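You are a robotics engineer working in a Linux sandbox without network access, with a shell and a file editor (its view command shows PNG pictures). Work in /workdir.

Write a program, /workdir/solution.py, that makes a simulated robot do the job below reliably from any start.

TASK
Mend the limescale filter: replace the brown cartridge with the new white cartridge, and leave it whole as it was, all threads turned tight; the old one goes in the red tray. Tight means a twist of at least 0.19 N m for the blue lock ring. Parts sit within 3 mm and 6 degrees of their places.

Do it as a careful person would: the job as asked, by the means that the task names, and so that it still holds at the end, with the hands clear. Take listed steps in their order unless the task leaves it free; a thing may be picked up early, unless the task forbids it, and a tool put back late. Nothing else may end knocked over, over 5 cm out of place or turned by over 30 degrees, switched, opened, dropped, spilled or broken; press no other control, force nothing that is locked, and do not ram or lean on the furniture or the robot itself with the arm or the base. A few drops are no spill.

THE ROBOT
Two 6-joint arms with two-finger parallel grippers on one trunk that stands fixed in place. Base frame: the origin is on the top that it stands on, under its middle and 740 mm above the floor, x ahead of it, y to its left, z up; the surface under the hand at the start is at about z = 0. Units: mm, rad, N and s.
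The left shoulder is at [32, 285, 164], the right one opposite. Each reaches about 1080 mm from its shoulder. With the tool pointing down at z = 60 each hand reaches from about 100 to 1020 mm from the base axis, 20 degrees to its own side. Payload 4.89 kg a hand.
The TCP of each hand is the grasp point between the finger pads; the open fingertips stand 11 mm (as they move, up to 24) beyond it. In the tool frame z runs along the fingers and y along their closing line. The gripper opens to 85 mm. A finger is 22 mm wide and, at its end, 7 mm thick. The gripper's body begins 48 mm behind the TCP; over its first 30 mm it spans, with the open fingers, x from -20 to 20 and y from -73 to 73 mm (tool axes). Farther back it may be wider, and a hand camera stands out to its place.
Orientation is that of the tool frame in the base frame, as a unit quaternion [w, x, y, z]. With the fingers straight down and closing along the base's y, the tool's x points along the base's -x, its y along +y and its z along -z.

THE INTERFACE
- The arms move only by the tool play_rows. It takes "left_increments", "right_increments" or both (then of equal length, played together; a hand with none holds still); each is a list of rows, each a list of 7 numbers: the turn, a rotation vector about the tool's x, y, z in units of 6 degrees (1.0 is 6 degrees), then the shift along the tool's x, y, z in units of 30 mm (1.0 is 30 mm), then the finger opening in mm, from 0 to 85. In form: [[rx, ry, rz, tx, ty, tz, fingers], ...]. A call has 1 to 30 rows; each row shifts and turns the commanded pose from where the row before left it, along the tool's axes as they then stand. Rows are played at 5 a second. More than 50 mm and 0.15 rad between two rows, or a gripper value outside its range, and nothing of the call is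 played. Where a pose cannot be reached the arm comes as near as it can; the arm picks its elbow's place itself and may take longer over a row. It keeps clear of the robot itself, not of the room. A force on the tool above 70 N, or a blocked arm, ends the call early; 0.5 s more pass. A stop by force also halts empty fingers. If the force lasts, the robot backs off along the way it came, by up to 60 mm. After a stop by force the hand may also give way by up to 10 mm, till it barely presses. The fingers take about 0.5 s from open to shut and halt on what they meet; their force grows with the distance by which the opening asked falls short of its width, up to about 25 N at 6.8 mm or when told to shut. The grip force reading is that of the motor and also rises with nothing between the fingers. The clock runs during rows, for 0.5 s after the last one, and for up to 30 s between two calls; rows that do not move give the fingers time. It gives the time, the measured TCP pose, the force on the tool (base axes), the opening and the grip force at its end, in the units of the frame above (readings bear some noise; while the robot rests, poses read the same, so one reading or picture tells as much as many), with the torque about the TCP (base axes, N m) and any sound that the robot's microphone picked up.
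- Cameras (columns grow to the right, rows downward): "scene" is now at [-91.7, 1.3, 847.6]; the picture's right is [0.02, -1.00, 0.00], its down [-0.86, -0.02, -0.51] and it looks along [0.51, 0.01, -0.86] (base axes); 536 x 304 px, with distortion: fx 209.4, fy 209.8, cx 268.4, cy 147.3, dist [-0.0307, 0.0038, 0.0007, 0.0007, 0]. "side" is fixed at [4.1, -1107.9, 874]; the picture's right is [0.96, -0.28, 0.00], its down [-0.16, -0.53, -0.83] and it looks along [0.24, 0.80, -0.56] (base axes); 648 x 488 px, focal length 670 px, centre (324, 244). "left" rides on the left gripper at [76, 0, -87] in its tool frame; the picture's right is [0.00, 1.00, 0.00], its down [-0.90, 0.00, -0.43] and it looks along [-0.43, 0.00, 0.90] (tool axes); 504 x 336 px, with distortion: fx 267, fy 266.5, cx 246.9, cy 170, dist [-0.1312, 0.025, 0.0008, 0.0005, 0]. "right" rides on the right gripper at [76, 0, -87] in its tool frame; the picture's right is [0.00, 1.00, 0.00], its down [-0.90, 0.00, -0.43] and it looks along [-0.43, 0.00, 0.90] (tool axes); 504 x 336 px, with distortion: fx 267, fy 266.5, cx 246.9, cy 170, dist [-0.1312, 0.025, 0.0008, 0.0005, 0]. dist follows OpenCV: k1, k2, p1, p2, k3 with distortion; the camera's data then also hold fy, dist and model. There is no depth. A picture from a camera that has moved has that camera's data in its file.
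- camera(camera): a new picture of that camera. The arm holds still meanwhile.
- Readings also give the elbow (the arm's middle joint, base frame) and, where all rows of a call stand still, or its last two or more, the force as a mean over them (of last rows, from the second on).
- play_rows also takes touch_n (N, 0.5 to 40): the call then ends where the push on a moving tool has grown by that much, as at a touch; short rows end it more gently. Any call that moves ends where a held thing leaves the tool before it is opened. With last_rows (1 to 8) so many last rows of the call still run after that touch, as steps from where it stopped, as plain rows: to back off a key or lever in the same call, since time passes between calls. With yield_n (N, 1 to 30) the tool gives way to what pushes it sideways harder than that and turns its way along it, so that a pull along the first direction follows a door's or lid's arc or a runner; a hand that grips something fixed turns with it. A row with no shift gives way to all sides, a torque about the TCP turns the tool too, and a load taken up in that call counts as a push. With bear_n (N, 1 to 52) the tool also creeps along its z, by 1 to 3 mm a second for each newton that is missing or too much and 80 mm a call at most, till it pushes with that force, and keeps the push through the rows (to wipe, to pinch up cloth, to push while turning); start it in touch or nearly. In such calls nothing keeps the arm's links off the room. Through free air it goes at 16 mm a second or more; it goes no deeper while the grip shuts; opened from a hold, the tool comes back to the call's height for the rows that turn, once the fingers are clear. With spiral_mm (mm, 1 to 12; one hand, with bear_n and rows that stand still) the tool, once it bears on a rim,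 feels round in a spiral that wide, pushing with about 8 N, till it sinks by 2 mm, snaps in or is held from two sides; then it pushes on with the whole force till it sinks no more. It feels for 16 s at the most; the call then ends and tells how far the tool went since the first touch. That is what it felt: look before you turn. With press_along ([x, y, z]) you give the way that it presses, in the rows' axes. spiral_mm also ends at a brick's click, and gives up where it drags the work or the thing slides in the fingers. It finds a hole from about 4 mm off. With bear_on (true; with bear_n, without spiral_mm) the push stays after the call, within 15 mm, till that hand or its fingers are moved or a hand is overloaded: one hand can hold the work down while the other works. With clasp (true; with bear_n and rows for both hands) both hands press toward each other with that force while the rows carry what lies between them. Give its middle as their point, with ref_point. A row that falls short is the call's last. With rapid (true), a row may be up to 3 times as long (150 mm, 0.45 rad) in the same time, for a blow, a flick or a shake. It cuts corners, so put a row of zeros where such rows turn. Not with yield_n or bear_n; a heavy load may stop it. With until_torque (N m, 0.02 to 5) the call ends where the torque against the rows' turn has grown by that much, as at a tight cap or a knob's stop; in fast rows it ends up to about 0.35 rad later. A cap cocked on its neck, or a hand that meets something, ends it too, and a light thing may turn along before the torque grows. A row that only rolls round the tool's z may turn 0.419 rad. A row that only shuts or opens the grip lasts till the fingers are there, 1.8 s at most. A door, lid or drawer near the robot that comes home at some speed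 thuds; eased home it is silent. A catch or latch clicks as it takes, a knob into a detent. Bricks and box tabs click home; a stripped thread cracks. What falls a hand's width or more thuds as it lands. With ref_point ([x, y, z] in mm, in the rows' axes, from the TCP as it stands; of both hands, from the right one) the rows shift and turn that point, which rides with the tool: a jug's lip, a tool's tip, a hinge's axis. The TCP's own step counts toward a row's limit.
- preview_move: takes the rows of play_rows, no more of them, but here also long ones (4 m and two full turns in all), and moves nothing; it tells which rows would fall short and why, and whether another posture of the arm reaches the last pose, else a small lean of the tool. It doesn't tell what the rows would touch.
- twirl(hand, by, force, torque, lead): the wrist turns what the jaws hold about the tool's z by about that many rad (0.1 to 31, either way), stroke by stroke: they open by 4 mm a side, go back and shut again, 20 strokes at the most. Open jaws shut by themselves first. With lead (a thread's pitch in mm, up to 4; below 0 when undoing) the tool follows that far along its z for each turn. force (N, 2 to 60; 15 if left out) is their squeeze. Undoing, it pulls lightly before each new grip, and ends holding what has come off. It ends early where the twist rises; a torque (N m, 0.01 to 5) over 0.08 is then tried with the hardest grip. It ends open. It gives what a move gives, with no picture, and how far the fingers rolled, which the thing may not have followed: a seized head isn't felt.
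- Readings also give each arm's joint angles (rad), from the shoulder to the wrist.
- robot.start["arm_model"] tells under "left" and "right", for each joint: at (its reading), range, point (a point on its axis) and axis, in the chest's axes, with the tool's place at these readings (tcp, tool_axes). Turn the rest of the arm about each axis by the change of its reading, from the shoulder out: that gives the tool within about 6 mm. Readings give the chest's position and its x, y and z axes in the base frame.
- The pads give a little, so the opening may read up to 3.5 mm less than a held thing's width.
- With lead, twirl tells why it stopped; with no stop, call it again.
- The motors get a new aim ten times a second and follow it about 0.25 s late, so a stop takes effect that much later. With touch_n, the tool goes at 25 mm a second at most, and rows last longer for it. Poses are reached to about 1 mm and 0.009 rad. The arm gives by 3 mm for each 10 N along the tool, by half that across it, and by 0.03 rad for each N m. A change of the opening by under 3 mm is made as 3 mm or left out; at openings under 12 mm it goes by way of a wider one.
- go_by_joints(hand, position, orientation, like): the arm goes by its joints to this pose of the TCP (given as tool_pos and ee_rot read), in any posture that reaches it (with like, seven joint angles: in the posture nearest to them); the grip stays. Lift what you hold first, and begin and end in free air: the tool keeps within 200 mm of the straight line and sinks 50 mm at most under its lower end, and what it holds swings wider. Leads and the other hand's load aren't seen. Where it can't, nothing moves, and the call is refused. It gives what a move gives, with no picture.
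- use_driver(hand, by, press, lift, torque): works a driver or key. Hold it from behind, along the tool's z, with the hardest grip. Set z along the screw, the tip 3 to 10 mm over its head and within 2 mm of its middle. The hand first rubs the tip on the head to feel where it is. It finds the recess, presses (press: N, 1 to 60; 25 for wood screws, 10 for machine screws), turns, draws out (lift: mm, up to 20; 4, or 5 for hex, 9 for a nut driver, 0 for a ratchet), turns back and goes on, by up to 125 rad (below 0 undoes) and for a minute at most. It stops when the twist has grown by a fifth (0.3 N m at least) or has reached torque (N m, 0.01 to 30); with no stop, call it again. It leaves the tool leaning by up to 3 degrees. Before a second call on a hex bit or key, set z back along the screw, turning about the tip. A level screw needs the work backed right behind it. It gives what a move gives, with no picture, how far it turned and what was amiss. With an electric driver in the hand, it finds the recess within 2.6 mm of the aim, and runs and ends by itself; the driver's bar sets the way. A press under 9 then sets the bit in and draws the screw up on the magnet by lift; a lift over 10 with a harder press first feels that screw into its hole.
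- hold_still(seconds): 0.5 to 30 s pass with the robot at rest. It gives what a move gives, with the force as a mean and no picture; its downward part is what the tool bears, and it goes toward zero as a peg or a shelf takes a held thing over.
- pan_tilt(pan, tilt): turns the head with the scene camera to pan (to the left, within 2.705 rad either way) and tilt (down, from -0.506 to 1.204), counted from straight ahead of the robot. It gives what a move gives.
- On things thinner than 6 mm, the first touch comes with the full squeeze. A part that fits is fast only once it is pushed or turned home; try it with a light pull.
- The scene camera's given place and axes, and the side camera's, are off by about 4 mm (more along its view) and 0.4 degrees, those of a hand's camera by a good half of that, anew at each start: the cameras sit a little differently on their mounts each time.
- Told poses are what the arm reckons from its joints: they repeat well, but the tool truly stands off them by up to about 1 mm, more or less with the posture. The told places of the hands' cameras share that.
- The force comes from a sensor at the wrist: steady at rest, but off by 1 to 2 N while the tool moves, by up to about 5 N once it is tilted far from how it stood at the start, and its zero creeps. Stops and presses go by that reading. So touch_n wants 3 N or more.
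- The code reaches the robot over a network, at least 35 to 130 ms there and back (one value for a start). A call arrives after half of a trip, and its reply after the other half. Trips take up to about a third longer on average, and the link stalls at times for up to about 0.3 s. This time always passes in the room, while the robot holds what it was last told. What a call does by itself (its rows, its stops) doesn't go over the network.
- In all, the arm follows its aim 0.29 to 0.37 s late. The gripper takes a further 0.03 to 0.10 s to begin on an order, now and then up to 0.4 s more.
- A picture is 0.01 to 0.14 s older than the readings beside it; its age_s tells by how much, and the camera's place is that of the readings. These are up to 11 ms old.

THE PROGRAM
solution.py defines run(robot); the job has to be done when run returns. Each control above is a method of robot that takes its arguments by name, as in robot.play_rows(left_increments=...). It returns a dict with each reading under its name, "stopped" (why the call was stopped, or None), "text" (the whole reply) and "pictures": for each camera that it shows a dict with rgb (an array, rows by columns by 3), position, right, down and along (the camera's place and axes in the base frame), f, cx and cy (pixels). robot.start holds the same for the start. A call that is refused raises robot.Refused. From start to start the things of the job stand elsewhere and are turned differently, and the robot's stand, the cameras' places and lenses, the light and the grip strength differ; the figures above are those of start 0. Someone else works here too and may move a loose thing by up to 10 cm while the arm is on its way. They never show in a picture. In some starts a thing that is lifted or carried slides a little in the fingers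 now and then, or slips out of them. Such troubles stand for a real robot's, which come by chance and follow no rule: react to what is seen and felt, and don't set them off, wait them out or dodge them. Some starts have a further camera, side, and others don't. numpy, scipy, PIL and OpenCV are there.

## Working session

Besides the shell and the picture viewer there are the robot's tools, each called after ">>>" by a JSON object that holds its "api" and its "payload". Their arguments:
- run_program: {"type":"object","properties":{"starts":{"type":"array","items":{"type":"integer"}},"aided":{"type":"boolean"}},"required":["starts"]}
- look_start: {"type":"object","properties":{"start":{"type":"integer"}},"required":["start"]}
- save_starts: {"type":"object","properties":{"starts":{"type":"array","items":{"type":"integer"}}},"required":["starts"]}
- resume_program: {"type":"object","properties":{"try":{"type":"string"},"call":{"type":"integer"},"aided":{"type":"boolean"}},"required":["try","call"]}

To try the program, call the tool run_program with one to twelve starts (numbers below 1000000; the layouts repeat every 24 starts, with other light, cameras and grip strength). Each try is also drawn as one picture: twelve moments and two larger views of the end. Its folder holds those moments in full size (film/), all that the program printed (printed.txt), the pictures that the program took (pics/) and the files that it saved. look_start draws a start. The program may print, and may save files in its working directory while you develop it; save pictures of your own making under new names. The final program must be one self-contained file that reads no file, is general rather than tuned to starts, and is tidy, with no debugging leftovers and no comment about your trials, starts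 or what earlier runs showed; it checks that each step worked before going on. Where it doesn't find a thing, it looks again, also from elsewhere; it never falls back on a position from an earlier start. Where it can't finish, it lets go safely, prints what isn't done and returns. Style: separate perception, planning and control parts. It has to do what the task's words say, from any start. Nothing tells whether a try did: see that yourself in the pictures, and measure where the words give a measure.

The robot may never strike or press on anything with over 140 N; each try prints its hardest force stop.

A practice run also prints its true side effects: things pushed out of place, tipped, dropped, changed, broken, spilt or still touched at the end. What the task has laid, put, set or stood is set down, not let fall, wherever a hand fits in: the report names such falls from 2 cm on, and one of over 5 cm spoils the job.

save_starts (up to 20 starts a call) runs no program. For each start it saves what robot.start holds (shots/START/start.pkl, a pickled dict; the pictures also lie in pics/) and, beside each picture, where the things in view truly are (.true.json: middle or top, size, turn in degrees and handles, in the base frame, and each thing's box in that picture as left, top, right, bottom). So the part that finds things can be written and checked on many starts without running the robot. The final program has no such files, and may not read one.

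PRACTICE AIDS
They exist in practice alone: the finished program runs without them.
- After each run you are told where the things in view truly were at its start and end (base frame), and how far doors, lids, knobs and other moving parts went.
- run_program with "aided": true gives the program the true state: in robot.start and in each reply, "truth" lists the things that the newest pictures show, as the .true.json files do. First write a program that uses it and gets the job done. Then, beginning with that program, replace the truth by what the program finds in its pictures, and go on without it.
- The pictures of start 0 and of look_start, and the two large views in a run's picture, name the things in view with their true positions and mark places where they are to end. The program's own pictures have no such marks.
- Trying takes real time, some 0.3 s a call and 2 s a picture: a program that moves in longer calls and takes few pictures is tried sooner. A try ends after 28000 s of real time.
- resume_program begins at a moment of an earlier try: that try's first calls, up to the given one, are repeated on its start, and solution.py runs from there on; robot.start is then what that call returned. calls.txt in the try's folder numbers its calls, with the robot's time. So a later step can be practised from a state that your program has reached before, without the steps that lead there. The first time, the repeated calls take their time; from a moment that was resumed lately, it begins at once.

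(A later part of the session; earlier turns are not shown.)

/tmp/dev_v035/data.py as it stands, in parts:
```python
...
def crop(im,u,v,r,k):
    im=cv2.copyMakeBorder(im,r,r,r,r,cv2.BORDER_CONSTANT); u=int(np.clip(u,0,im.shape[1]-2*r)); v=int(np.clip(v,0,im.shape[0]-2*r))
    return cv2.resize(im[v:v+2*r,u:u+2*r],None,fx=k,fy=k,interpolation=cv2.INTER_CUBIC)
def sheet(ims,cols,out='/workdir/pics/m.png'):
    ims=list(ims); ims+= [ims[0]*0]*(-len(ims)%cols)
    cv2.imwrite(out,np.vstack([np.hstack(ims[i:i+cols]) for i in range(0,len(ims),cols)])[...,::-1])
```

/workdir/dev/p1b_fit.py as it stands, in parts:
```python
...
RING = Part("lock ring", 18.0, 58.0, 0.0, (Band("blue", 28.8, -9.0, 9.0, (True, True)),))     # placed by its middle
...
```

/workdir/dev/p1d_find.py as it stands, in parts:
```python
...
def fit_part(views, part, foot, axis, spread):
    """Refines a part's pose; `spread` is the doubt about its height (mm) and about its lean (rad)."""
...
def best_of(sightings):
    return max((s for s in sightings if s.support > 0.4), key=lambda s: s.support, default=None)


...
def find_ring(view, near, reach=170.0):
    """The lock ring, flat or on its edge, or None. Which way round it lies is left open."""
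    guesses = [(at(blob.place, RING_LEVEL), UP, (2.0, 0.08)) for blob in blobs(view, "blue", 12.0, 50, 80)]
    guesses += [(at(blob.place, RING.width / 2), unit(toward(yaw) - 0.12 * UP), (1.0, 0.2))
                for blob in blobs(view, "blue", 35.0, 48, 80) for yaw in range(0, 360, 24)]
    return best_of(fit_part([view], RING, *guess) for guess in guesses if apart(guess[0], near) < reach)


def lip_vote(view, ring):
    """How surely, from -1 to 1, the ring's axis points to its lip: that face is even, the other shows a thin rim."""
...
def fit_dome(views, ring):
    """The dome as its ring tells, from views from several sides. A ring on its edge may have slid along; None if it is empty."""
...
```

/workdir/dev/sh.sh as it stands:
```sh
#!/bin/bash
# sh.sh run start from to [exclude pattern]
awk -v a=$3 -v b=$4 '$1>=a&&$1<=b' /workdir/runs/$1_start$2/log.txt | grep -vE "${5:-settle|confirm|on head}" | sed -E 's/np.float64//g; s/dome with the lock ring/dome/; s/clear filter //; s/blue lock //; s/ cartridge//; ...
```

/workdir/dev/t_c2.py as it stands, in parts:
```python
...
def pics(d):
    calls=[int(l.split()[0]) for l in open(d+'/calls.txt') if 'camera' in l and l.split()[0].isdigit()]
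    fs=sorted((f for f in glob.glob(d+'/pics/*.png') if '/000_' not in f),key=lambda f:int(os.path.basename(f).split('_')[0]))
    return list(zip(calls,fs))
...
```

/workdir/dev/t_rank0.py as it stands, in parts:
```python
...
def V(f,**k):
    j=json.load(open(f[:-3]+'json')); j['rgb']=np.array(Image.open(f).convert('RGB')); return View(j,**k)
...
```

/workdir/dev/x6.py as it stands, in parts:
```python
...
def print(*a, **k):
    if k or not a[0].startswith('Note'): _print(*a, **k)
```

```bash
cd /workdir; cat dev/p5b_parts.py
```

```text
class Handler:
    """Finds, takes and puts down the loose parts, and keeps track of where they are."""

    def __init__(self, cell):
        self.cell = cell
        self.on_head = [OLD, DOME]
        self.sightings = {}             # where each part was last known to be
        self.fallen = set()             # parts that have not been in a hand since they fell
        self.misses = []                # the styles of grip that have missed since the last one that held
        self.tray = None

    # ---- finding ----

    def note_tray(self, blob):
        planner = self.cell.planner
        self.tray = at(blob.place, TRAY_FLOOR)
        planner.claim("tray", self.tray, 100.0, 70.0)
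        planner.set_obstacle("tray", tray_points(blob))

    def find_tray(self):
        self.note_tray(self.cell.search("red tray", find_tray, self.tray, 210.0, [Patch("red", TRAY_RIM, 90.0, 190.0)]))

    @staticmethod
    def finder(part):
        return find_standing_dome if part is DOME else lambda view, near: find_cartridge(view, part, near)

    def note(self, part, sighting):
        self.sightings[part] = sighting
        self.cell.note_part(part, sighting)

    def set_on_head(self, part, is_on):
        self.on_head = [other for other in self.on_head if other is not part] + [part] * is_on
        self.cell.note_head(top=max([SPIGOT_Z] + [SEAT_Z + other.length for other in self.on_head]))

    def find_part(self, part):
        hint = self.sightings[part].foot if part in self.sightings else None
        if part is DOME:
            self.note(part, self.examine_dome(hint))
        else:
            patch = Patch(part.bands[0].colour, 45.0, 12.0, 50.0)
            self.note(part, self.cell.search(part.name, self.finder(part), hint, 200.0, [patch]))
        s = self.sightings[part]; log('found', part.name, s.foot, s.axis * 10, 'sup %.2f slid %.0f' % s[2:], 'err', s.foot + s.axis * part.length / 2 - tr(part.name if part is not DOME else 'dome'))  #D

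    def examine_dome(self, hint):
        """Finds the ring, and tells from several sides how the clear dome sits in it."""
        cell = self.cell
        ring = cell.search(RING.name, find_ring, hint, 200.0, [Patch("blue", 12.0, 40.0, 90.0)])
        pairs = [(cell.view, ring)]
        pairs = [(view, seen) for view in cell.views_round(ring.foot) for seen in [find_ring(view, ring.foot, 30.0)] if seen] or pairs
        dome = fit_dome([view for view, _ in pairs], best_of(seen for _, seen in pairs))
        log('   ring views', len(pairs), ['%.2f' % seen.support for _, seen in pairs], 'walls %.2f' % getattr(fit_dome, 'score', 0))  #D
        if dome is None:
            raise Trouble("the lock ring has rolled off the dome")
        return dome

    def find_bare(self, ring):
        """Finds the clear dome, in the upturned ring at this place or round it. Its closed end likely points to the ring."""
        cell, known = self.cell, self.sightings.get(BARE)

        def look_round(place, reach):
            views = cell.views_round(place)
            seen = find_bare_dome(views, place, cell.plate.xy, reach) if len(views) > 2 else None
            log('   bare?', place, len(views), getattr(find_bare_dome, 'last', 0), 'true', tr('dome'))  #D
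            return seen

        places = [ring + r * toward(a) for r, step in ((0, 360), (160, 60), (310, 30)) for a in range(0, 360, step)]
        for place in ([middle_of(BARE, known)] if known else []) + places:
            seen = look_round(place, 100.0)
            if seen and apart(middle_of(BARE, seen), place) > 45.0:
                seen = look_round(middle_of(BARE, seen), 40.0)
            if seen:
                from_ring = UP if abs(seen.axis[2]) > 0.8 else middle_of(BARE, seen) - ring
                self.note(BARE, seen if seen.axis @ from_ring > 0 else end_for_end(BARE, seen))
                return self.sightings[BARE]
        raise Trouble("the dome has left its ring and was not found")

    def height_on_head(self, part, guess):
        """How high the part's foot (of the dome: its ring's) stands over the seat, or None if it is not on the head."""
        cell = self.cell
        for turn in range(2):
            cell.find_head(other_side=turn > 0)
            z, support = foot_height(cell.view, part, cell.plate.xy, SEAT_Z + guess)
            log('   on head?', part.name, '%.1f sup %.2f' % (z - SEAT_Z, support))  #D
            if support > 0.45:
                return z - SEAT_Z
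        return None

    def find_fallen(self, part, near):
        self.set_on_head(part, False)
        self.fallen.add(part)
        self.sightings[part] = Sighting(at(near, 0), UP, 0.0)
        self.find_part(part)

    def recover(self, part):
        """After a part has left the fingers: gets the hand clear, and finds the part and what it may have knocked off."""
        cell, arm = self.cell, self.cell.arm
        part, below = DOME if part is BARE else part, arm.place
        arm.set_fingers(OPEN)
        arm.feel(shifted(arm.pose, 70.0 * UP), 4.0, 6.0)
        if self.height_on_head(part, 5.0 * (part is DOME)) is not None:
            self.set_on_head(part, True)
        else:
            self.find_fallen(part, below)
            for other in list(self.on_head):
                if self.height_on_head(other, 0.0) is None:
                    self.find_fallen(other, cell.plate.xy)

    # ---- taking ----

    def grip(self, part, pose, sighting, span=None):
        """From the approach pose, goes in and shuts the fingers. Backs out if they do not get the part."""
        arm = self.cell.arm
        start = arm.pose
        span = span or part.width
        opening = min(OPEN, span + (26.0 if sighting.axis[2] > 0.9 else 18.0))
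        arm.set_fingers(opening)
        went_in = arm.feel(drawn_back(pose, 45.0), 8.0, 6.0) and arm.settle() and arm.feel(pose, 4.0, 3.5)
        if not went_in and np.linalg.norm(arm.place - pose.p) < 9.0:
            went_in = arm.move(drawn_back(arm.pose, 2.0))
        if went_in and arm.grip(span):
            arm.part, arm.hold = part, hold_of(arm.measured(), sighting.foot, sighting.axis)
            log('gripped', part.name, arm.side, 'w %.1f' % arm.width, 'yaw %.0f' % pose.yaw, np.array(arm.hold), 'F', arm.force, 'off', arm.place - pose.p)  #D
            self.cell.note_part(part, None)
            self.fallen.discard(part)
            self.misses.clear()
            return True
        log('missed', part.name, went_in, arm.width, arm.place, pose.p)  #D
        arm.set_fingers(opening)
        arm.move(start, shift=20.0)
        return False

    def lift(self, pose, by):
        """Lifts the part from where it was gripped, and farther by what it has slid in the fingers."""
        arm = self.cell.arm
        arm.move(shifted(pose, by * UP), shift=15.0)
        slid = self.check_hold()
        if slid:
            arm.move(shifted(pose, (by + slid) * UP), shift=15.0)

    def comes_off(self):
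        """Draws the held part up a little. If it would take the head along, eases it down again and gives False."""
        arm = self.cell.arm
        start = arm.measured()
        if arm.feel(shifted(arm.pose, 22.0 * UP), 1.5, 6.0):
            return True
        log('stuck', arm.force, arm.place)  #D
        arm.move(raised(arm.pose, start.p[2]))
        return False

    def take(self, part, errand):
        """Gets the part into a hand that can go on to the errand. False if it sits fast on the head."""
        if part in self.on_head:
            return self.draw_out(part, errand)
        self.pick_up(part, errand)
        return True

    def draw_out(self, part, errand):
        cell = self.cell
        lift = (SEAT_Z + NEW.length if part is DOME else SPIGOT_Z) - SEAT_Z + 20.0
        for _ in range(5):
            foot = at(cell.plate.xy, SEAT_Z)
            taking = Errand(upright_grips(part, foot, lift), load_spheres(OPEN), ("head",))
            poses = cell.approach(taking, errand) or cell.approach(taking)
            if poses is None:
                raise Trouble(f"no hand gets at the {part.name}")
            arm = cell.arm
            plate = find_plate(cell.look(), foot)
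            if plate is None or apart(plate.xy, foot) > 8.0:
                cell.find_head()
                continue
            cell.note_head(plate)
            log('head err', plate.xy - tr('head')[:2], 'yaw %.1f' % plate.yaw, len(plate.holes))  #D
            foot = at(plate.xy, SEAT_Z)
            pose = poses[1]._replace(p=foot + part.grip * UP)
            if self.grip(part, pose, Sighting(foot, UP, 1.0)):
                if not self.comes_off():
                    arm.release()
                    arm.move(shifted(pose, 60.0 * UP))
                    return False
                self.lift(pose, lift)
                self.set_on_head(part, False)
                return True
        raise Trouble(f"the fingers did not get the {part.name}")

    def sight_closely(self, part, known):
        """Looks again from the approach pose. Gives the part if it still is about as known, else finds it anew."""
        seen = self.finder(part)(self.cell.look(), known.foot)
        if seen is None:
            self.find_part(part)
            return None
        self.note(part, seen)
        log('saw', part.name, 'err', seen.foot + seen.axis * (43 if part is DOME else 38) - tr(part.name if part is not DOME else 'dome'), 'support %.2f' % seen.support)  #D
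        return seen if np.linalg.norm(seen.foot - known.foot) < 14.0 and seen.axis @ known.axis > 0.97 else None

    def pick_up(self, part, errand):
        """Takes a loose part from above. A lying one is stood up first, a far one is brought nearer."""
        cell = self.cell
        self.misses.clear()
        for _ in range(14):
            known = self.sightings[part]
            if known.axis[2] < 0.9:
                if known.axis[2] < -0.9:
                    self.right_dome(known)
                else:
                    self.stand_up(part, known)
                if part is DOME:
                    self.find_part(part)
                continue
            taking = Errand(upright_grips(part, known.foot, 40.0), load_spheres(part.width + 26.0), (part.name, "tray"))
            goes_on = cell.approach(taking, errand)
            poses = (goes_on or cell.approach(taking)
                     or cell.approach(taking._replace(options=upright_grips(part, known.foot, 40.0, tilt=45.0))))
            if poses is None:
                raise Trouble(f"no hand gets at the {part.name}")
            seen = self.sight_closely(part, known)
            if seen is None:
                continue
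            if not self.grip(part, poses[1]._replace(p=seen.foot + part.grip * UP), seen):
                self.find_part(part)
                continue
            self.lift(cell.arm.pose, 40.0)
            if goes_on:
                return
            self.put_on_table(MIDDLE)
        raise Trouble(f"the {part.name} could not be picked up")

    def right_dome(self, known):
        """One step with a ring that lies upside down: the dome is stood on its closed end, put in the ring, or tipped with it."""
        bare = self.find_bare(known.foot)
        if bare.axis[2] < 0.96:
            if not self.stand_up(BARE, bare):
                self.misses.pop()
                self.stand_up(BARE, end_for_end(BARE, bare))
        elif apart(middle_of(BARE, bare), known.foot) > 10.0:
            self.put_in_ring(Sighting(at(middle_of(BARE, bare), 0), UP, bare.support), at(known.foot, 0))
        else:
            self.note(BARE, None)
            self.tip_dome(known)

    def put_in_ring(self, bare, ring):
        """Stands the bare dome in the upturned ring at this place."""
        cell = self.cell
        hold = Hold(0.0, BARE.grip, 0.0)
        taking = Errand(upright_grips(BARE, bare.foot, 50.0), load_spheres(BARE.width + 26.0), (BARE.name,))
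        putting = Errand(set_downs(hold, ring, 50.0), load_spheres(BARE.width, BARE, hold), (DOME.name, "low clutter"))
        poses = cell.approach(taking, putting)
        if poses is None:
            raise Trouble("no hand gets the dome back into its ring")
        if self.grip(BARE, poses[1], bare):
            self.lift(poses[1], 50.0)
            if not self.set_down(ring, 50.0, putting.skip, slack=14.0):
                self.put_on_table(ring)

    def tip_dome(self, known):
        """Lays a dome that is upside down on its side. It is taken by its ring, which would drop off otherwise."""
        cell = self.cell
        poses = cell.approach(Errand(upturned_grips(known.foot), load_spheres(RING.width + 18.0), (DOME.name, "low clutter")))
        if poses is None:
            raise Trouble(f"no hand gets at the upturned {DOME.name}")
        if self.grip(DOME, poses[1], known, RING.width):
            cell.arm.move(poses[2], shift=8.0)
            self.put_on_table(MIDDLE, lying=True)

    def stand_up(self, part, known):
        """Stands a lying part on its foot. Where there is no room for that grip, lays it in the open instead.

        If no style of grip has room, the hand feels its way down beside the filter's other parts.
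        False if the part was not gripped; a style that has missed twice is given up.
        """
        cell = self.cell
        styles = [style for style in (SLANTED, PLUMB, ENDWISE) if grip_span(part, style) < OPEN and self.misses.count(style) < 2]
        neighbours = ("head", OLD.name, NEW.name, DOME.name)
        choices = [(style, ()) for style in styles] + [(style, neighbours) for style in styles if style is not SLANTED]
        for style, beside in sorted(choices, key=lambda choice: self.misses.count(choice[0])):
            span = grip_span(part, style)
            fingers = np.vstack([load_spheres(min(OPEN, span + 18.0)), load_spheres(span - 6.0)])
            taking = Errand(lying_grips(part, known, style), fingers, (part.name, "low clutter", *beside))
            poses = cell.approach(taking, least=8.0 if style is SLANTED else -math.inf)
            if poses:
                break
        else:
            raise Trouble(f"no hand gets at the lying {part.name}")
        planned = poses[1]
        seen = known if part in (DOME, BARE) else self.sight_closely(part, known)       # glass takes several views
        if seen is None:
            return False
        pose = min((way[1] for way in lying_grips(part, seen, style)),
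                   key=lambda pose: abs(pose.tilt - planned.tilt) + abs(wrap(pose.yaw - planned.yaw)))
        pose = pose._replace(yaw=planned.yaw + wrap(pose.yaw - planned.yaw))
        if not self.grip(part, pose, seen, span):
            self.misses.append(style)
            return False
        if seen.slid > FAR_SLID:                                                        # tips the ring toward the flange
            pose = pose._replace(tilt=0.0)
            cell.arm.move(shifted(pose, 25.0 * UP))
        cell.arm.move(shifted(pose, 75.0 * UP), shift=15.0)
        if not seen.slid:
            self.check_hold()
        stands = style is SLANTED or abs(cell.arm.hold.tilt) < 50.0
        self.put_on_table(seen.foot if stands else MIDDLE, lying=not stands)
        return True

    # ---- putting down ----

    def check_hold(self, view=None):
        """Measures whether the held part has slid or swung in the fingers, and gives how far its foot has moved."""
        arm = self.cell.arm
        if arm.hold.roll or arm.part is BARE:
            return 0.0
        hold = find_in_hand(view or self.cell.look(), arm.part, arm.place, arm.axes, arm.hold)
        log('in hand', arm.part.name, np.array(arm.hold), '->', None if hold is None else np.array(hold), 'true centre', arm.axes.T @ (tr(arm.part.name if arm.part is not DOME else 'dome') - arm.place))  #D
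        moved = 0.0 if hold is None else np.linalg.norm(held_at(hold)[0] - held_at(arm.hold)[0])
        if moved < 3.0:
            return 0.0
        log('   hold changed', np.array(arm.hold), np.array(hold))  #D
        arm.hold = hold
        return moved

    def stance(self, lying):
        """The hold by which the tool is placed: that of the held part, or one that leaves it on its side."""
        arm = self.cell.arm
        if not lying:
            return arm.hold
        tilt = 0.0 if arm.hold.roll else arm.hold.tilt - math.copysign(90.0, arm.hold.tilt)
        return Hold(0.0, arm.part.bands[0].radius - (tool_axes(0.0, tilt) @ held_at(arm.hold)[0])[2], tilt)

    def ways_down(self, place, lift, lying):
        """Ways to put the held part on a place; a lying one is laid so that the hand can stand it up from there."""
        planner, arm = self.cell.planner, self.cell.arm

        def can_stand_up(pose):
            foot, axis = (tool_axes(pose.yaw, pose.tilt) @ vector for vector in held_at(arm.hold))
            grips = lying_grips(arm.part, Sighting(pose.p + foot, axis, 0.0), SLANTED)
            return any(merit > GOOD_ROOM + 3 for merit, _ in planner.rank(arm.side, grips, load_spheres(OPEN)))

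        return [way for way in set_downs(self.stance(lying), place, lift) if not lying or can_stand_up(way[1])]

    def set_down(self, place, lift, skip=(), lying=False, slack=4.5):
        """Lowers the held part onto this place and lets go. False unless it comes to rest, at most `slack` too high."""
        cell, arm = self.cell, self.cell.arm
        part = arm.part
        poses = cell.reach(self.ways_down(place, lift, lying), skip)
        if poses is None:
            return False
        above = poses[0]
        self.check_hold()
        down = holding_pose(self.stance(lying), place, above.yaw)
        arm.move(shifted(down, (lift - 15.0) * UP), shift=15.0)
        touched = not arm.feel(shifted(down, -34.0 * UP), 2.0, 3.0)
        log('set down', part.name, touched, 'dz %.1f' % (arm.place[2] - down.p[2]), arm.force)  #D
        if touched and arm.place[2] > down.p[2] + 3.0:
            self.check_hold()
        if not touched or arm.place[2] > holding_pose(self.stance(lying), place, above.yaw).p[2] + slack + 4.5 * lying:
            arm.move(above, shift=15.0)
            return False
        foot, axis = held_at(arm.hold)
        self.note(part, Sighting(arm.place + arm.axes @ foot, arm.axes @ axis, 0.0))
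        arm.release()
        arm.move(drawn_back(arm.pose, 60.0), shift=15.0)
        return True

    def put_on_table(self, near, lying=False):
        """Puts the held part on a free place from which it can be taken again."""
        cell, arm = self.cell, self.cell.arm

        def errand(spot):
            ranks = (cell.planner.rank(side, upright_grips(arm.part, spot, 40.0), load_spheres(OPEN)) for side in SIDES)
            within_reach = any(rank and rank[0][0] > GOOD_ROOM for rank in ranks)
            return Errand(self.ways_down(spot, 40.0, lying) if within_reach else [], arm.load(), ())

        for spot, slack in zip(cell.free_spots(near, errand), (4.5, 4.5, 20.0, 20.0, 40.0, 40.0)):
            log('spot', spot)  #D
            if self.set_down(spot, 40.0, lying=lying, slack=slack):
                return
        raise Trouble(f"there is no free place for the {arm.part.name}")

    def put_down_here(self):
        """Lowers the held part onto whatever lies beneath it, and lets go."""
        arm = self.cell.arm
        arm.feel(raised(arm.pose, 0.0), 4.0)
        arm.release()
        arm.feel(drawn_back(arm.pose, 60.0), 4.0, 6.0)

    def tray_errand(self, part):
        hold = Hold(0.0, part.grip, 0.0)
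        return Errand(set_downs(hold, self.tray, 70.0), load_spheres(part.width, part, hold), ("tray",))

    def head_errand(self, part):
        hold = Hold(0.0, part.grip, 0.0)
        entry = NEW.length if part is DOME else SPIGOT_Z - SEAT_Z
        return Errand(seatings(hold, at(self.cell.plate.xy, SEAT_Z), entry), load_spheres(part.width, part, hold), ("head",))

    def put_in_tray(self):
        """Stands the held part in the tray; where that fails, on the table."""
        cell = self.cell
        for _ in range(4):
            if cell.reach(set_downs(cell.arm.hold, self.tray, 70.0), ("tray",)) is None:
                break
            aim = self.tray
            seen = find_tray(cell.look(), aim) or cell.watch(find_tray, aim, 210.0)
            log('   tray seen', seen and seen.place - tr('tray'))  #D
            if seen is None:
                break
            self.note_tray(seen)
            if apart(self.tray, aim) < 15.0 and self.set_down(self.tray, 50.0, ("tray",)):
                return
        self.put_on_table(MIDDLE)

    def is_in_tray(self, part):
        self.find_tray()
        seen = self.finder(part)(self.cell.view, self.sightings[part].foot)
        if seen is None:
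            self.find_part(part)
        else:
            self.note(part, seen)
        seen = self.sightings[part]
        middle = middle_of(part, seen)
        log('in tray?', middle, self.tray)  #D
        return apart(middle, self.tray) < 50.0 and (seen.axis[2] > 0.97 or middle[2] < TRAY_RIM)

    def put_on_head(self):
        """Puts the held part down over what stands on the head; if that fails or the part has slid, on the table."""
        cell, arm = self.cell, self.cell.arm
        part, entry = arm.part, cell.head_top - SEAT_Z
        for _ in range(4):
            seat = at(cell.plate.xy, SEAT_Z)
            poses = cell.reach(seatings(arm.hold, seat, entry), ("head",))
            if poses is None:
                break
            view = cell.look()
            self.check_hold(view)
            if abs(arm.hold.grip - part.grip) > 14.0 or abs(arm.hold.tilt) > 8.0:
                break
            plate = find_plate(view, seat) or cell.watch(find_plate, seat, 260.0)
            if plate is None:
                break
            cell.note_head(plate)
            log('head err', plate.xy - tr('head')[:2], 'yaw %.1f' % plate.yaw, len(plate.holes))  #D
            if cell.view is view and apart(plate.xy, seat) < 8.0 and self.lower(at(plate.xy, SEAT_Z), poses[0].yaw, entry):
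                arm.release()
                arm.move(drawn_back(arm.pose, 70.0), shift=15.0)
                return self.set_on_head(part, True)
        self.put_on_table(cell.plate.xy)
        cell.find_head()

    def lower(self, seat, yaw, entry):
        """Lowers the held part, working it past the rims that it meets. Lifts it again unless it stays on the head."""
        arm = self.cell.arm

        def seated():
            return holding_pose(arm.hold, seat, yaw)

        def gap():
            return arm.place[2] - seated().p[2]

        arm.move(shifted(seated(), (entry + 8.0) * UP), shift=15.0)
        arm.settle()
        arm.feel(shifted(seated(), -8.0 * UP), 1.8, 3.5)
        log('lower', arm.part.name, 'short %.1f' % gap(), 'F', arm.force)  #D
        if gap() > 2.0:
            arm.feel(shifted(seated(), -8.0 * UP), 1.8, 5.0)
            log('   again short %.1f' % gap(), 'F', arm.force)  #D
        for _ in range(3):
            # A ring that rests on its thread no longer tells where the dome is.
            if gap() > 3.5 + PITCH * TURNS * (arm.part is DOME):
                self.check_hold()
            if gap() > 3.5 and apart(arm.place, seated().p) < 6.0:
                arm.work_down()
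                log('   spiral short %.1f' % gap(), 'F', arm.force, 'off', (arm.place - seated().p)[:2], arm.reply['stopped'])  #D
        if gap() <= 3.5 or not self.comes_off():
            return True
        arm.move(raised(arm.pose, max(arm.pose.p[2], seated().p[2] + entry + 8.0)), shift=10.0)
        return False
```

```bash
cd /workdir; cat dev/p1b_fit.py dev/p1d_find.py
```

```text
# A part is seen by its coloured bands, given along its axis from its foot. `faces` tells which of a
# band's two end faces lie open to view.
Band = namedtuple("Band", "colour radius start end faces")
Part = namedtuple("Part", "name length width grip bands")
Sighting = namedtuple("Sighting", "foot axis support slid", defaults=(0.0,))     # `slid`: of the ring along the dome
Blob = namedtuple("Blob", "place narrow wide yaw")
Patch = namedtuple("Patch", "colour z smallest largest")


def cartridge(name, colour):
    return Part(name, 76.0, 28.0, 58.0, (Band(colour, 13.8, 0.0, 17.0, (True, False)),
                                         Band(colour, 13.8, 69.7, 76.0, (False, True))))


NEW = cartridge("white cartridge", "green")
OLD = cartridge("brown cartridge", "tan")
DOME = Part("dome with the lock ring", 86.0, 38.0, 63.0, (Band("blue", 28.8, 0.6, 18.6, (True, True)),))
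RING = Part("lock ring", 18.0, 58.0, 0.0, (Band("blue", 28.8, -9.0, 9.0, (True, True)),))     # placed by its middle
BARE = Part("bare dome", 86.0, 43.0, 82.0, (Band(None, 21.4, 79.0, 86.0, None),))     # upside down, held by its flange
RING_LEVEL = 9.6                    # the ring's middle over the dome's foot
TRAY_RIM, TRAY_FLOOR = 30.0, 4.0
SEAT_Z, SPIGOT_Z = 42.0, 58.0       # dome and cartridge stand on the seat, round the spigot
RING_Z, PITCH, TURNS = 51.6, 2.0, 3.0


def middle_of(part, seen):
    return seen.foot + part.length / 2 * seen.axis


def end_for_end(part, seen):
    return seen._replace(foot=seen.foot + part.length * seen.axis, axis=-seen.axis)


def across(axis):
    """Two unit vectors square to the axis and to each other."""
    u = unit(np.cross(axis, (1.0, 0.0, 0.0) if abs(axis[0]) < 0.8 else UP))
    return u, np.cross(axis, u)


def circle(axis, count):
    """Unit vectors all round the axis, square to it."""
    turn = np.linspace(0, 2 * np.pi, count, endpoint=False)
    return np.column_stack([np.cos(turn), np.sin(turn)]) @ across(axis)


def outline(view, foot, axis, band):
    """Points on the band's visible border, as offsets from the foot, and their outward normals in the picture."""
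    radial = circle(axis, 48)
    tangent = np.cross(axis, radial)
    points, tangents = [], []
    for level, sense, is_open in ((band.start, -1, band.faces[0]), (band.end, 1, band.faces[1])):
        rim = level * axis + band.radius * radial
        sight = unit(view.place - foot - rim)
        wall = np.sum(radial * sight, 1)
        face_shows = sense * sight[0] @ axis > 0
        keep = wall < 0 if face_shows and is_open else wall > (0.3 if face_shows else 0.0)
        if face_shows and not is_open and abs(sight[0] @ axis) > 0.6:
            continue
        points.append(rim[keep])
        tangents.append(tangent[keep])
    sight = view.place - foot
    level_sight = sight - axis * (sight @ axis)
    reach = np.linalg.norm(level_sight)
    if reach > max(1.5 * band.radius, 0.5 * abs(sight @ axis)):
        front, lean = level_sight / reach, band.radius / reach
        for sense in (-1, 1):
            edge = band.radius * (lean * front + sense * math.sqrt(1 - lean ** 2) * np.cross(axis, front))
            levels = np.arange(band.start + 1.5, band.end - 1, 1.5)[:, None]
            points.append(edge + levels * axis)
            tangents.append(np.tile(axis, (len(levels), 1)))
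    points, tangents = np.vstack(points), np.vstack(tangents)
    pixels = view.project(foot + points)
    normals = unit(view.project(foot + points + 0.1 * tangents) - pixels)[:, ::-1] * (1, -1)
    middle = view.project(foot + axis * (band.start + band.end) / 2)
    return points, normals * np.sign(np.sum(normals * (pixels - middle), 1))[:, None]


def find_edges(view, tint, pixels, normals, reach):
    """Along each normal, the offset (pixels) at which the colour ends, and whether it plainly does."""
    steps = np.arange(-reach - 3.0, reach + 3.01, 0.5)
    lines = pixels[:, None] + steps[:, None] * normals[:, None]
    colour = view.sample(tint, lines)
    sums = np.cumsum(colour, 1)
    drop = (2 * sums[:, 6:-6] - sums[:, :-12] - sums[:, 12:]) / 6 - 0.01 * np.abs(steps[6:-6])
    rough = steps[6:-6][drop.argmax(1)]
    near = np.arange(-3.0, 3.01, 0.25)
    for _ in range(2):
        lines = pixels[:, None] + (rough[:, None] + near)[..., None] * normals[:, None]
        profile = view.sample(view.rgb, lines)
        inside, outside = profile[:, 1:5].mean(1), profile[:, -5:-1].mean(1)
        contrast = inside - outside
        share = np.sum((profile - outside[:, None]) * contrast[:, None], 2) / (np.sum(contrast ** 2, 1)[:, None] + 1)
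        rough = rough + 0.25 * np.clip(share[:, 4:-4], 0, 1).sum(1) - 2.125
    return rough, (drop.max(1) > 0.4) & (view.sample(view.clear, lines).min(1) > 0.99)


def fit_bands(views, bands, layout, guess, spread, reaches=(7, 4, 2, 2)):
    """Fits a part's outline to the pictures.

    `layout` turns the unknowns into the part's foot and axis; `spread` tells how far each unknown is
    likely to lie from its guess. Returns the unknowns and the share of the outline found in the worst view.
    """
    guess = np.array(guess, float)
    unknowns, support = guess, 0.0
    tints = [{colour: view.tint(colour) for colour in {band.colour for band in bands}} for view in views]
    for reach in reaches:
        foot, axis = layout(unknowns)
        found, totals = [], []
        for view, tint in zip(views, tints):
            parts = []
            for band in bands:
                points, normals = outline(view, foot, axis, band)
                if len(points):
                    pixels = view.project(foot + points)
                    offsets, plain = find_edges(view, tint[band.colour], pixels, normals, reach)
                    parts.append((points, normals, np.sum(pixels * normals, 1) + offsets, plain))
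            points, normals, targets, plain = (np.concatenate(column) for column in zip(*parts))
            found.append((view, points[plain], normals[plain], targets[plain]))
            totals.append(len(points))

        def misses(trial):
            new_foot, new_axis = layout(trial)
            moved = [new_foot + points + np.cross(np.cross(axis, new_axis), points) for _, points, _, _ in found]
            return [np.sum(view.project(points) * normals, 1) - targets
                    for points, (view, _, normals, targets) in zip(moved, found)]

        def residuals(trial):
            edges = np.concatenate(misses(trial))
            return np.concatenate([edges / (1 + (edges / (0.35 * reach)) ** 2) ** 0.4, (trial - guess) / spread])

        unknowns = least_squares(residuals, unknowns, x_scale=spread, max_nfev=12).x
        support = min(np.sum(np.abs(miss) < 1.0) / total for miss, total in zip(misses(unknowns), totals))
    return unknowns, support


def blobs(view, colour, z, smallest, largest):
    """The patches of a colour within these widths (mm), taken as lying at this height."""
    found = []
    for margin in (0.0, 0.1):
        mask = cv2.morphologyEx((view.tint(colour, margin) > 0.5).astype(np.uint8), cv2.MORPH_CLOSE, np.ones((3, 3)))
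        for contour in cv2.findContours(mask, cv2.RETR_EXTERNAL, cv2.CHAIN_APPROX_NONE)[0]:
            if cv2.contourArea(contour) >= 5:
                middle, sides, yaw = cv2.minAreaRect(view.on_level(contour[:, 0], z)[:, :2].astype(np.float32))
                if smallest <= max(sides) <= largest and all(apart(middle, blob.place) > 4 for blob in found):
                    found.append(Blob(at(middle, z), min(sides), max(sides), yaw))
    return found


def likely_places(views, tops, patches):
    """Places that show these patches, those that do so most often first; pictures printed on tall things are left out."""
    tall = cKDTree(np.vstack([tops[tops[:, 2] > 160, :2], [(1e4, 1e4)]]))
    seen = np.reshape([(*blob.place, i) for i, (view, patch) in enumerate(itertools.product(views, patches))
                       for blob in blobs(view, *patch)
                       if np.linalg.norm(blob.place[:2]) < 750 and tall.query(blob.place[:2])[0] > 35], (-1, 4))
    places = []
    while len(seen):
        close = np.linalg.norm(seen[:, None, :2] - seen[:, :2], axis=2) < 55
        best = max(close, key=lambda group: len(set(seen[group, 3])))
        places.append(np.median(seen[best, :3], 0))
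        seen = seen[np.linalg.norm(seen[:, :3] - places[-1], axis=1) > 90]
    return places


def bare_share(view, xy, radius):
    """The share of a disc on the table that shows the table's grey, or None if it is out of view."""
    disc = np.array([at(xy, 0) + r * toward(a) for r in np.linspace(0.2, 1, 5) * radius for a in range(0, 360, 15)])
    if view.shows(disc).all():
        return float(view.sample(view.tint("grey"), view.project(disc)[None]).mean())
    return None


def fit_part(views, part, foot, axis, spread):
    """Refines a part's pose; `spread` is the doubt about its height (mm) and about its lean (rad)."""
    u = unit(np.cross(axis, UP)) if abs(axis[2]) < 0.9 else across(axis)[0]
    v = np.cross(u, axis)
    pivot = part.bands[-1].end * (1.0 if abs(axis[2]) > 0.9 else 0.5)

    def layout(unknowns):
        turned = unit(axis + unknowns[3] * u + unknowns[4] * v)
        return unknowns[:3] - pivot * turned, turned

    swing = spread[1] if abs(axis[2]) > 0.9 else 0.3
    unknowns, support = fit_bands(views, part.bands, layout, np.r_[foot + pivot * axis, 0, 0],
                                  np.array([30.0, 30.0, spread[0], swing, spread[1]]))
    return Sighting(*layout(unknowns), support)


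def best_of(sightings):
    return max((s for s in sightings if s.support > 0.4), key=lambda s: s.support, default=None)


def find_cartridge(view, part, near, reach=170.0):
    """The best match for a standing or lying cartridge around a place, or None."""
    colour, guesses = part.bands[0].colour, []
    for top in blobs(view, colour, part.length + 4, 20, 45):
        guesses.append((top.place - part.length * UP, UP, (4.0, 0.005)))
    caps = blobs(view, colour, part.width * 0.6, 14, 45)
    for a, b in itertools.permutations(caps, 2):
        if 54 < apart(a.place, b.place) < 80:
            axis = unit(b.place - a.place)
            middle = at((a.place + b.place) / 2 - 2.2 * axis, part.width / 2)
            guesses.append((middle - axis * part.length / 2, axis, (2.0, 0.04)))
    return best_of(fit_part([view], part, *guess) for guess in guesses if apart(guess[0], near) < reach)


def find_standing_dome(view, near, reach=170.0, z=0.0):
    """The dome as it stands upright in its ring at this height, or None."""
    return best_of(fit_part([view], DOME, at(blob.place, z), UP, (0.5, 0.005))
                   for blob in blobs(view, "blue", z + 12, 50, 80) if apart(blob.place, near) < reach)


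def find_ring(view, near, reach=170.0):
    """The lock ring, flat or on its edge, or None. Which way round it lies is left open."""
    guesses = [(at(blob.place, RING_LEVEL), UP, (2.0, 0.08)) for blob in blobs(view, "blue", 12.0, 50, 80)]
    guesses += [(at(blob.place, RING.width / 2), unit(toward(yaw) - 0.12 * UP), (1.0, 0.2))
                for blob in blobs(view, "blue", 35.0, 48, 80) for yaw in range(0, 360, 24)]
    return best_of(fit_part([view], RING, *guess) for guess in guesses if apart(guess[0], near) < reach)


def lip_vote(view, ring):
    """How surely, from -1 to 1, the ring's axis points to its lip: that face is even, the other shows a thin rim."""
    facing = ring.axis @ unit(view.place - ring.foot)
    face = ring.foot + math.copysign(RING.length / 2, facing) * ring.axis
    inner, outer = np.log(view.sample(view.rgb, view.project([face + r * circle(ring.axis, 60) for r in (23.5, 26)])) + 40)
    step = np.median(np.abs(ndimage.uniform_filter1d(inner - outer, 7, 0, mode="wrap")).mean(1)) * math.sqrt(abs(facing))
    return np.interp(step, (0.015, 0.045), (1, -1)) * np.interp(facing, (-0.4, -0.15, 0.15, 0.4), (-1, 0, 0, 1))


def line_maps(view):
    """For each of 16 directions, how plainly a thin and faint dark line runs through each pixel."""
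    grey = np.log(view.rgb.mean(2) + 20)
    grey -= ndimage.gaussian_filter(grey, 5.0)
    xx, xy, yy = (ndimage.gaussian_filter(grey, 1.5, order) for order in ((0, 2), (1, 1), (2, 0)))
    faint = 9.0 * np.median(np.abs(xx + yy))
    y, x = np.mgrid[-6:7, -6:7]
    maps = []
    for c, s, _ in map(toward, np.arange(16) * 11.25):
        bend = (s * s * xx - 2 * s * c * xy + c * c * yy) / faint
        stroke = np.maximum(1 - np.abs(c * y - s * x), 0) * (np.hypot(x, y) < 6.5)
        maps.append(cv2.filter2D(2 * bend / (1 + bend ** 2), -1, stroke / stroke.sum()))
    return np.maximum(maps - 0.7 * np.abs(np.roll(maps, 8, 0)), 0) * ndimage.binary_erosion(view.clear)


def wall_scores(views, maps, middles, axes):
    """For each of these poses of the clear dome, how well lines show along its two walls, and none round them."""
    levels, radii = np.array([-47, -32, -21, -10, 0, 10, 21, 32, 47]), np.array([-17, 17, -24, 24])
    weights = np.array([-6, 6, 4, 3, 2, 3, 4, 6, -6]) / 28
    scores = []
    for view, lines in zip(views, maps):
        sides = middles[:, None] + radii[:, None] * unit(np.cross(axes, view.place - middles))[:, None]
        pixels = view.project(sides[:, :, None] + levels[:, None] * axes[:, None, None])
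        run = (pixels[:, :, -1:] - pixels[:, :, :1]) @ (1, 1j)
        x, y = np.moveaxis(np.clip(pixels.round().astype(int), 0, (view.width - 1, view.height - 1)), 3, 0)
        seen = lines[np.round(np.angle(run) * 16 / np.pi).astype(int) % 16, y, x] @ weights
        walls = np.sort(seen[:, :2] - 0.5 * seen[:, 2:]) @ (0.8, 0.2)
        scores.append(walls * np.minimum(np.abs(run[:, 0, 0]) / 60.0, 1.0))
    return np.mean(scores, 0)


def find_bare_dome(views, near, head, reach=100.0, count=60000):
    """The clear dome around a place beside the head, or None. Which way round it lies is left open."""
    random = np.random.default_rng(0)
    axes = unit(random.normal(size=(count, 3)))
    level = np.hypot(axes[:, 0], axes[:, 1])
    heights = BARE.length / 2 * np.abs(axes[:, 2]) + level * (14.0 + level * random.uniform(0, 24, count))
    poses = np.column_stack([near[:2] + random.uniform(-reach, reach, (count, 2)), heights, 40.0 * axes])
    sharp = [line_maps(view) for view in views]
    for blur, keep, spread in ((9, 1500, 4.0), (5, 600, 3.0), (3, 200, 2.0), (1, 80, 1.5), (1, 30, 1.0), (1, 1, 0.0)):
        maps = [ndimage.maximum_filter(lines, (1 + blur // 4, blur, blur), mode="wrap") for lines in sharp]
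        scores = wall_scores(views, maps, poses[:, :3], unit(poses[:, 3:])) * (np.hypot(*(poses[:, :2] - head).T) > 40)
        best = poses[np.argsort(-scores)[:keep]]
        poses = np.repeat(best, max(10, 3000 // keep), 0)
        poses[:, :3] += poses[:, 3:] * random.normal(0.0, spread / 15.0, (len(poses), 1))
        poses = np.vstack([best, poses + random.normal(0.0, spread, poses.shape) * random.random((len(poses), 1))])
    axis = unit(best[0, 3:])
    find_bare_dome.last = best[0, :3], axis, scores.max()  #D
    return Sighting(best[0, :3] - BARE.length / 2 * axis, axis, scores.max()) if scores.max() > 0.2 else None


def fit_dome(views, ring):
    """The dome as its ring tells, from views from several sides. A ring on its edge may have slid along; None if it is empty."""
    ring = fit_part(views, RING, ring.foot, ring.axis, (3.0, 0.2))
    axis = math.copysign(1.0, sum(lip_vote(view, ring) for view in views)) * ring.axis
    if abs(axis[2]) > 0.9:
        axis = math.copysign(1.0, axis[2]) * UP
        return Sighting(ring.foot - RING_LEVEL * axis, axis, ring.support)
    slids, skews, slopes = np.array(list(itertools.product(range(0, 73, 2), range(-12, 13, 2), np.arange(-0.26, 0.2, 0.03)))).T
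    axes = unit(np.array([toward(bearing(axis) + skew) for skew in skews]) + slopes[:, None] * UP)
    feet = ring.foot - (RING_LEVEL + slids[:, None]) * axes
    scores = wall_scores(views, [line_maps(view) for view in views], feet + DOME.length / 2 * axes, axes)
    best = scores.argmax()
    fit_dome.score = scores[best]  #D
    return Sighting(feet[best], axes[best], ring.support, slids[best]) if scores[best] > 0.1 else None


def find_tray(view, near, reach=220.0):
    trays = [blob for blob in blobs(view, "red", TRAY_RIM, 115, 155) if blob.narrow > 115 and apart(blob.place, near) < reach]
    return min(trays, key=lambda blob: apart(blob.place, near), default=None)


def foot_height(view, part, xy, guess):
    """The height of the foot of a part that stands on this axis, and the share of its outline found."""
    unknowns, support = fit_bands([view], part.bands[-1:], lambda x: (at(xy, 0) + x, UP), [0, 0, guess],
                                  np.array([0.12, 0.12, 10.0]))
    return unknowns[2], support


def find_in_hand(view, part, place, axes, hold):
    """Measures anew how a part sits between the fingers of the tool at this pose, or gives None."""
    def layout(unknowns):
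        foot, axis = held_at(Hold(*unknowns[:3]))
        return place + axes @ (foot + (0, unknowns[3], 0)), axes @ axis

    def best_fit(slides, leans, doubt):
        guesses = [swung(hold._replace(grip=hold.grip + slide), lean) for slide in slides for lean in leans]
        return max((fit_bands([view], part.bands, layout, [*guess[:3], 0.0], np.array([doubt, 6.0, 5.0, 0.5]), (12, 7, 4, 2, 2))
                    for guess in guesses), key=lambda fit: fit[1])

    unknowns, support = best_fit((0, 8), (0,), 1.0)
    if support < 0.55:
        far, far_support = best_fit((0, 12, 24, 36), (0, -8, 8, -16, 16, -30, 30, -46, 46), 4.0)
        if far_support > support + 0.15:
            unknowns, support = far, far_support
    return Hold(*unknowns[:3]) if support > 0.35 else None
```

```bash
cd /workdir; dev/sh.sh 038 148 860 910; ls runs/038_start148/pics | tail -8; cat dev/t_dd.py dev/t_c2.py | head -60
```

```text
880 calibrated right 5 [0.08, 1.32, 0.52, -0.08, -0.12, -0.12] worst 0.26 err [1.7 0. ]
902 ring views 4 ['0.66', '0.57', '0.61', '0.56'] walls 0.04
902 OUTCOME dome [410, 38, 24] tilt 99 ring [391, 17, 28] tilt 90 sep 28
902 TROUBLE the lock ring has rolled off the dome
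946_right.json
946_right.png
949_right.json
949_right.png
954_right.json
954_right.png
959_right.json
959_right.png
# data set of fallen domes: (run dir, call, picture file, truth of dome and ring at that call)
exec(open('/workdir/dev/t_rank0.py').read())
import re
def drops(pattern='036_start*'):
    for d in sorted(glob.glob('/workdir/runs/'+pattern)):
        if not os.path.exists(d+'/log.txt'): continue
        calls=[int(l.split()[0]) for l in open(d+'/calls.txt') if 'camera' in l and l.split()[0].isdigit()]
        fs=sorted((f for f in glob.glob(d+'/pics/*.png') if '/000_' not in f),key=lambda f:int(os.path.basename(f).split('_')[0]))
        assert len(fs)==len(calls),(d,len(fs),len(calls))
        ev=[]
        for l in open(d+'/log.txt'):
            m=re.match(r'\s*(\d+)\s+\d+\s+truth (clear filter dome|blue lock ring) (\[.*\]) yaw (\S+) tilt (\S+)',l)
            if m: ev.append((int(m[1]),m[2].split()[-1],np.array(eval(m[3])),float(m[4]),float(m[5])))
            if 'gripped dome' in l: ev.append((int(l.split()[0]),'held',True))
            if 'SLIPPED' in l or 'set down dome' in l: ev.append((int(l.split()[0])+3,'held',False))
        for c,f in zip(calls,fs):
            T={'held':(False,)}
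            for e in ev:
                if e[0]<=c: T[e[1]]=e[2:]
            if 'dome' in T and 'ring' in T and 'scene' not in f: yield d,c,f,T
def crop(v,c,half=75,size=220):
    p=v.project(c); r=half*v.focal[0]/np.linalg.norm(c-v.place)
    return Image.fromarray(v.rgb.astype(np.uint8)).transform((size,size),Image.EXTENT,(p[0]-r,p[1]-r,p[0]+r,p[1]+r),Image.BICUBIC),p,r
def sheet(ims,cols,out='/tmp/m.png'):
    w,h=ims[0].size; W=Image.new('RGB',(w*cols,h*((len(ims)+cols-1)//cols)))
    for k,im in enumerate(ims): W.paste(im,((k%cols)*w,(k//cols)*h))
    W.save(out)
exec(open('/workdir/dev/t_dd.py').read())
from PIL import ImageDraw
def pics(d):
    calls=[int(l.split()[0]) for l in open(d+'/calls.txt') if 'camera' in l and l.split()[0].isdigit()]
    fs=sorted((f for f in glob.glob(d+'/pics/*.png') if '/000_' not in f),key=lambda f:int(os.path.basename(f).split('_')[0]))
    return list(zip(calls,fs))
if __name__=='__main__' and len(sys.argv)==1:
    np.set_printoptions(precision=2)
    vs=[V(f) for c,f in pics('/workdir/runs/038_start145') if c<=147][-5:]
    ps=[find_plate(v,(277,5)) for v in vs]; pl,m,w=fit_plate(vs,ps,True); ims=[]
    C=on_plate(pl.xy,pl.yaw,PLATE_HOLES,PLATE_TOP)
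    for v,p in zip(vs,ps):
        q=v.project(C); print([ (px-q[np.linalg.norm(q-px,axis=1).argmin()]).round(2).tolist() for px in p.pixels])
        im,c,r=crop(v,at(pl.xy,5),80,480); d=ImageDraw.Draw(im)
        for pts,col in ((q,'green'),(p.pixels,'red')):
            for x in (pts+.5-c+r)*240/r: d.ellipse([x[0]-2,x[1]-2,x[0]+2,x[1]+2],fill=col)
        ims.append(im)
    sheet(ims,3)
```

```bash
cd /workdir; cat dev/t_rank0.py; cat > /tmp/t148.py <<'E'
import sys; sys.argv.append('x')
exec(open('/workdir/dev/t_c2.py').read())
P=[(c,f) for c,f in pics('/workdir/runs/038_start148') if 880<c<=902]
print([c for c,f in P])
vs=[V(f) for c,f in P][-4:]
near=np.array([391,17,28.])
rs=[find_ring(v,near,30) for v in vs]
ring=best_of(rs); ring=fit_part(vs,RING,ring.foot,ring.axis,(3.,.2)); print(ring)
print([lip_vote(v,ring) for v in vs])
sheet([crop(v,np.array([405,30,25.]),75,380)[0] for v in vs],4)
import builtins
for s in (1,-1):
    lv=lip_vote; globals()['lip_vote']=lambda v,r:s
    print(s,fit_dome(vs,ring),fit_dome.score)
E
python3 /tmp/t148.py
```

```text
import sys,json,pickle,glob,os
from PIL import Image
P="p0_base p1a_cam p1b_fit p1c_plate p1d_find p2_plan".split()
exec('\n'.join(l for f in P for l in open('/workdir/dev/%s.py'%f).read().split('\n') if not l.endswith('#D') or '_dome.' in l)); np.set_printoptions(precision=0,suppress=True,linewidth=200)
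def V(f,**k):
    j=json.load(open(f[:-3]+'json')); j['rgb']=np.array(Image.open(f).convert('RGB')); return View(j,**k)
def truth(k):
    T={}
    for f in glob.glob('/workdir/shots/%d/pics/*.true.json'%k):
        j=json.load(open(f))
        for t in (j if isinstance(j,list) else j.get('things',[])): T[t['name']]=t
    return T
def cases():
    for d in sorted(glob.glob('/workdir/runs/03[014-9]_start*')+glob.glob('/workdir/runs/029_start*')):
        n=int(d.split('start')[1]); fs=[f for f in sorted(glob.glob(d+'/pics/*.png')) if '/000_' not in f][:19]
        ov=[V(fs[0],open_fingers=False)]+[V(f) for i,f in enumerate(fs[1:]) if i%3<2]
        if not os.path.exists(d+'/tops.npy'):
            pl=Planner(pickle.load(open('/workdir/shots/%d/start.pkl'%(n%24),'rb')))
            pts=np.vstack([stereo_points(V(fs[i]),[V(fs[i+1]),V(fs[i+2])]) for i in range(1,19,3)]); np.save(d+'/tops.npy',height_map(pts[~pl.own_body(pts)]))
        yield n,ov,np.load(d+'/tops.npy'),truth(n%24)
[889, 892, 897, 902]Traceback (most recent call last):
  File "/tmp/t148.py", line 8, in <module>
    ring=best_of(rs); ring=fit_part(vs,RING,ring.foot,ring.axis,(3.,.2)); print(ring)
  File "<string>", line 558, in best_of
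  File "<string>", line 558, in <genexpr>
AttributeError: 'NoneType' object has no attribute 'support'
```

View /tmp/m.png

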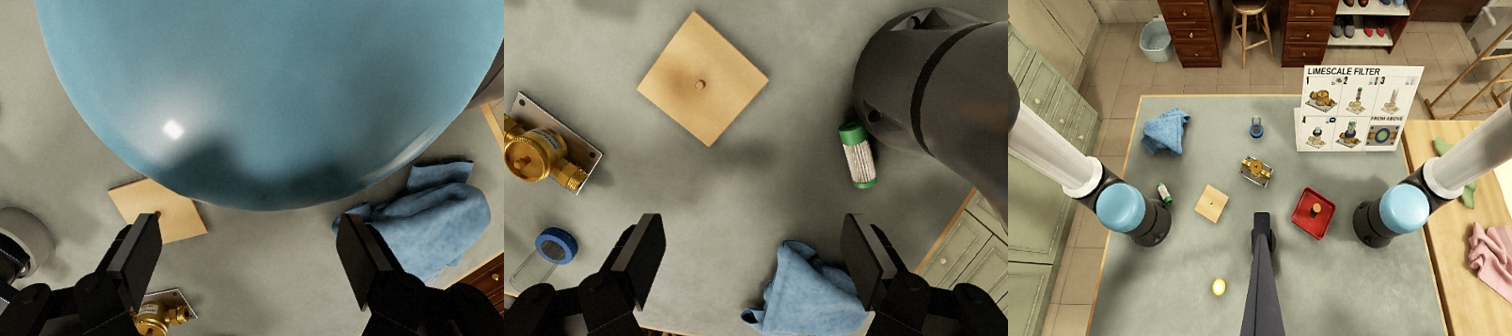

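```bash
cd /workdir; sed -i 's/ring=best_of(rs)/print(rs); ring=best_of(r for r in rs if r)/; s/if 880<c<=902/if 870<c<=902/' /tmp/t148.py; python3 /tmp/t148.py; dev/sh.sh 038 148 800 905 | tail -20
```

```text
[872, 875, 880, 889, 892, 897, 902]
[None, None, None, None]
807 candidate lock ring [584 416 12. ]
820 candidate lock ring [ 275 -602 12. ]
841 candidate lock ring [ 549 -392 12. ]
880 calibrated right 5 [0.08, 1.32, 0.52, -0.08, -0.12, -0.12] worst 0.26 err [1.7 0. ]
902 ring views 4 ['0.66', '0.57', '0.61', '0.56'] walls 0.04
902 OUTCOME dome [410, 38, 24] tilt 99 ring [391, 17, 28] tilt 90 sep 28
902 TROUBLE the lock ring has rolled off the domeTraceback (most recent call last):
  File "/tmp/t148.py", line 8, in <module>
    print(rs); ring=best_of(r for r in rs if r); ring=fit_part(vs,RING,ring.foot,ring.axis,(3.,.2)); print(ring)
                                                                       ^^^^^^^^^
AttributeError: 'NoneType' object has no attribute 'foot'
```

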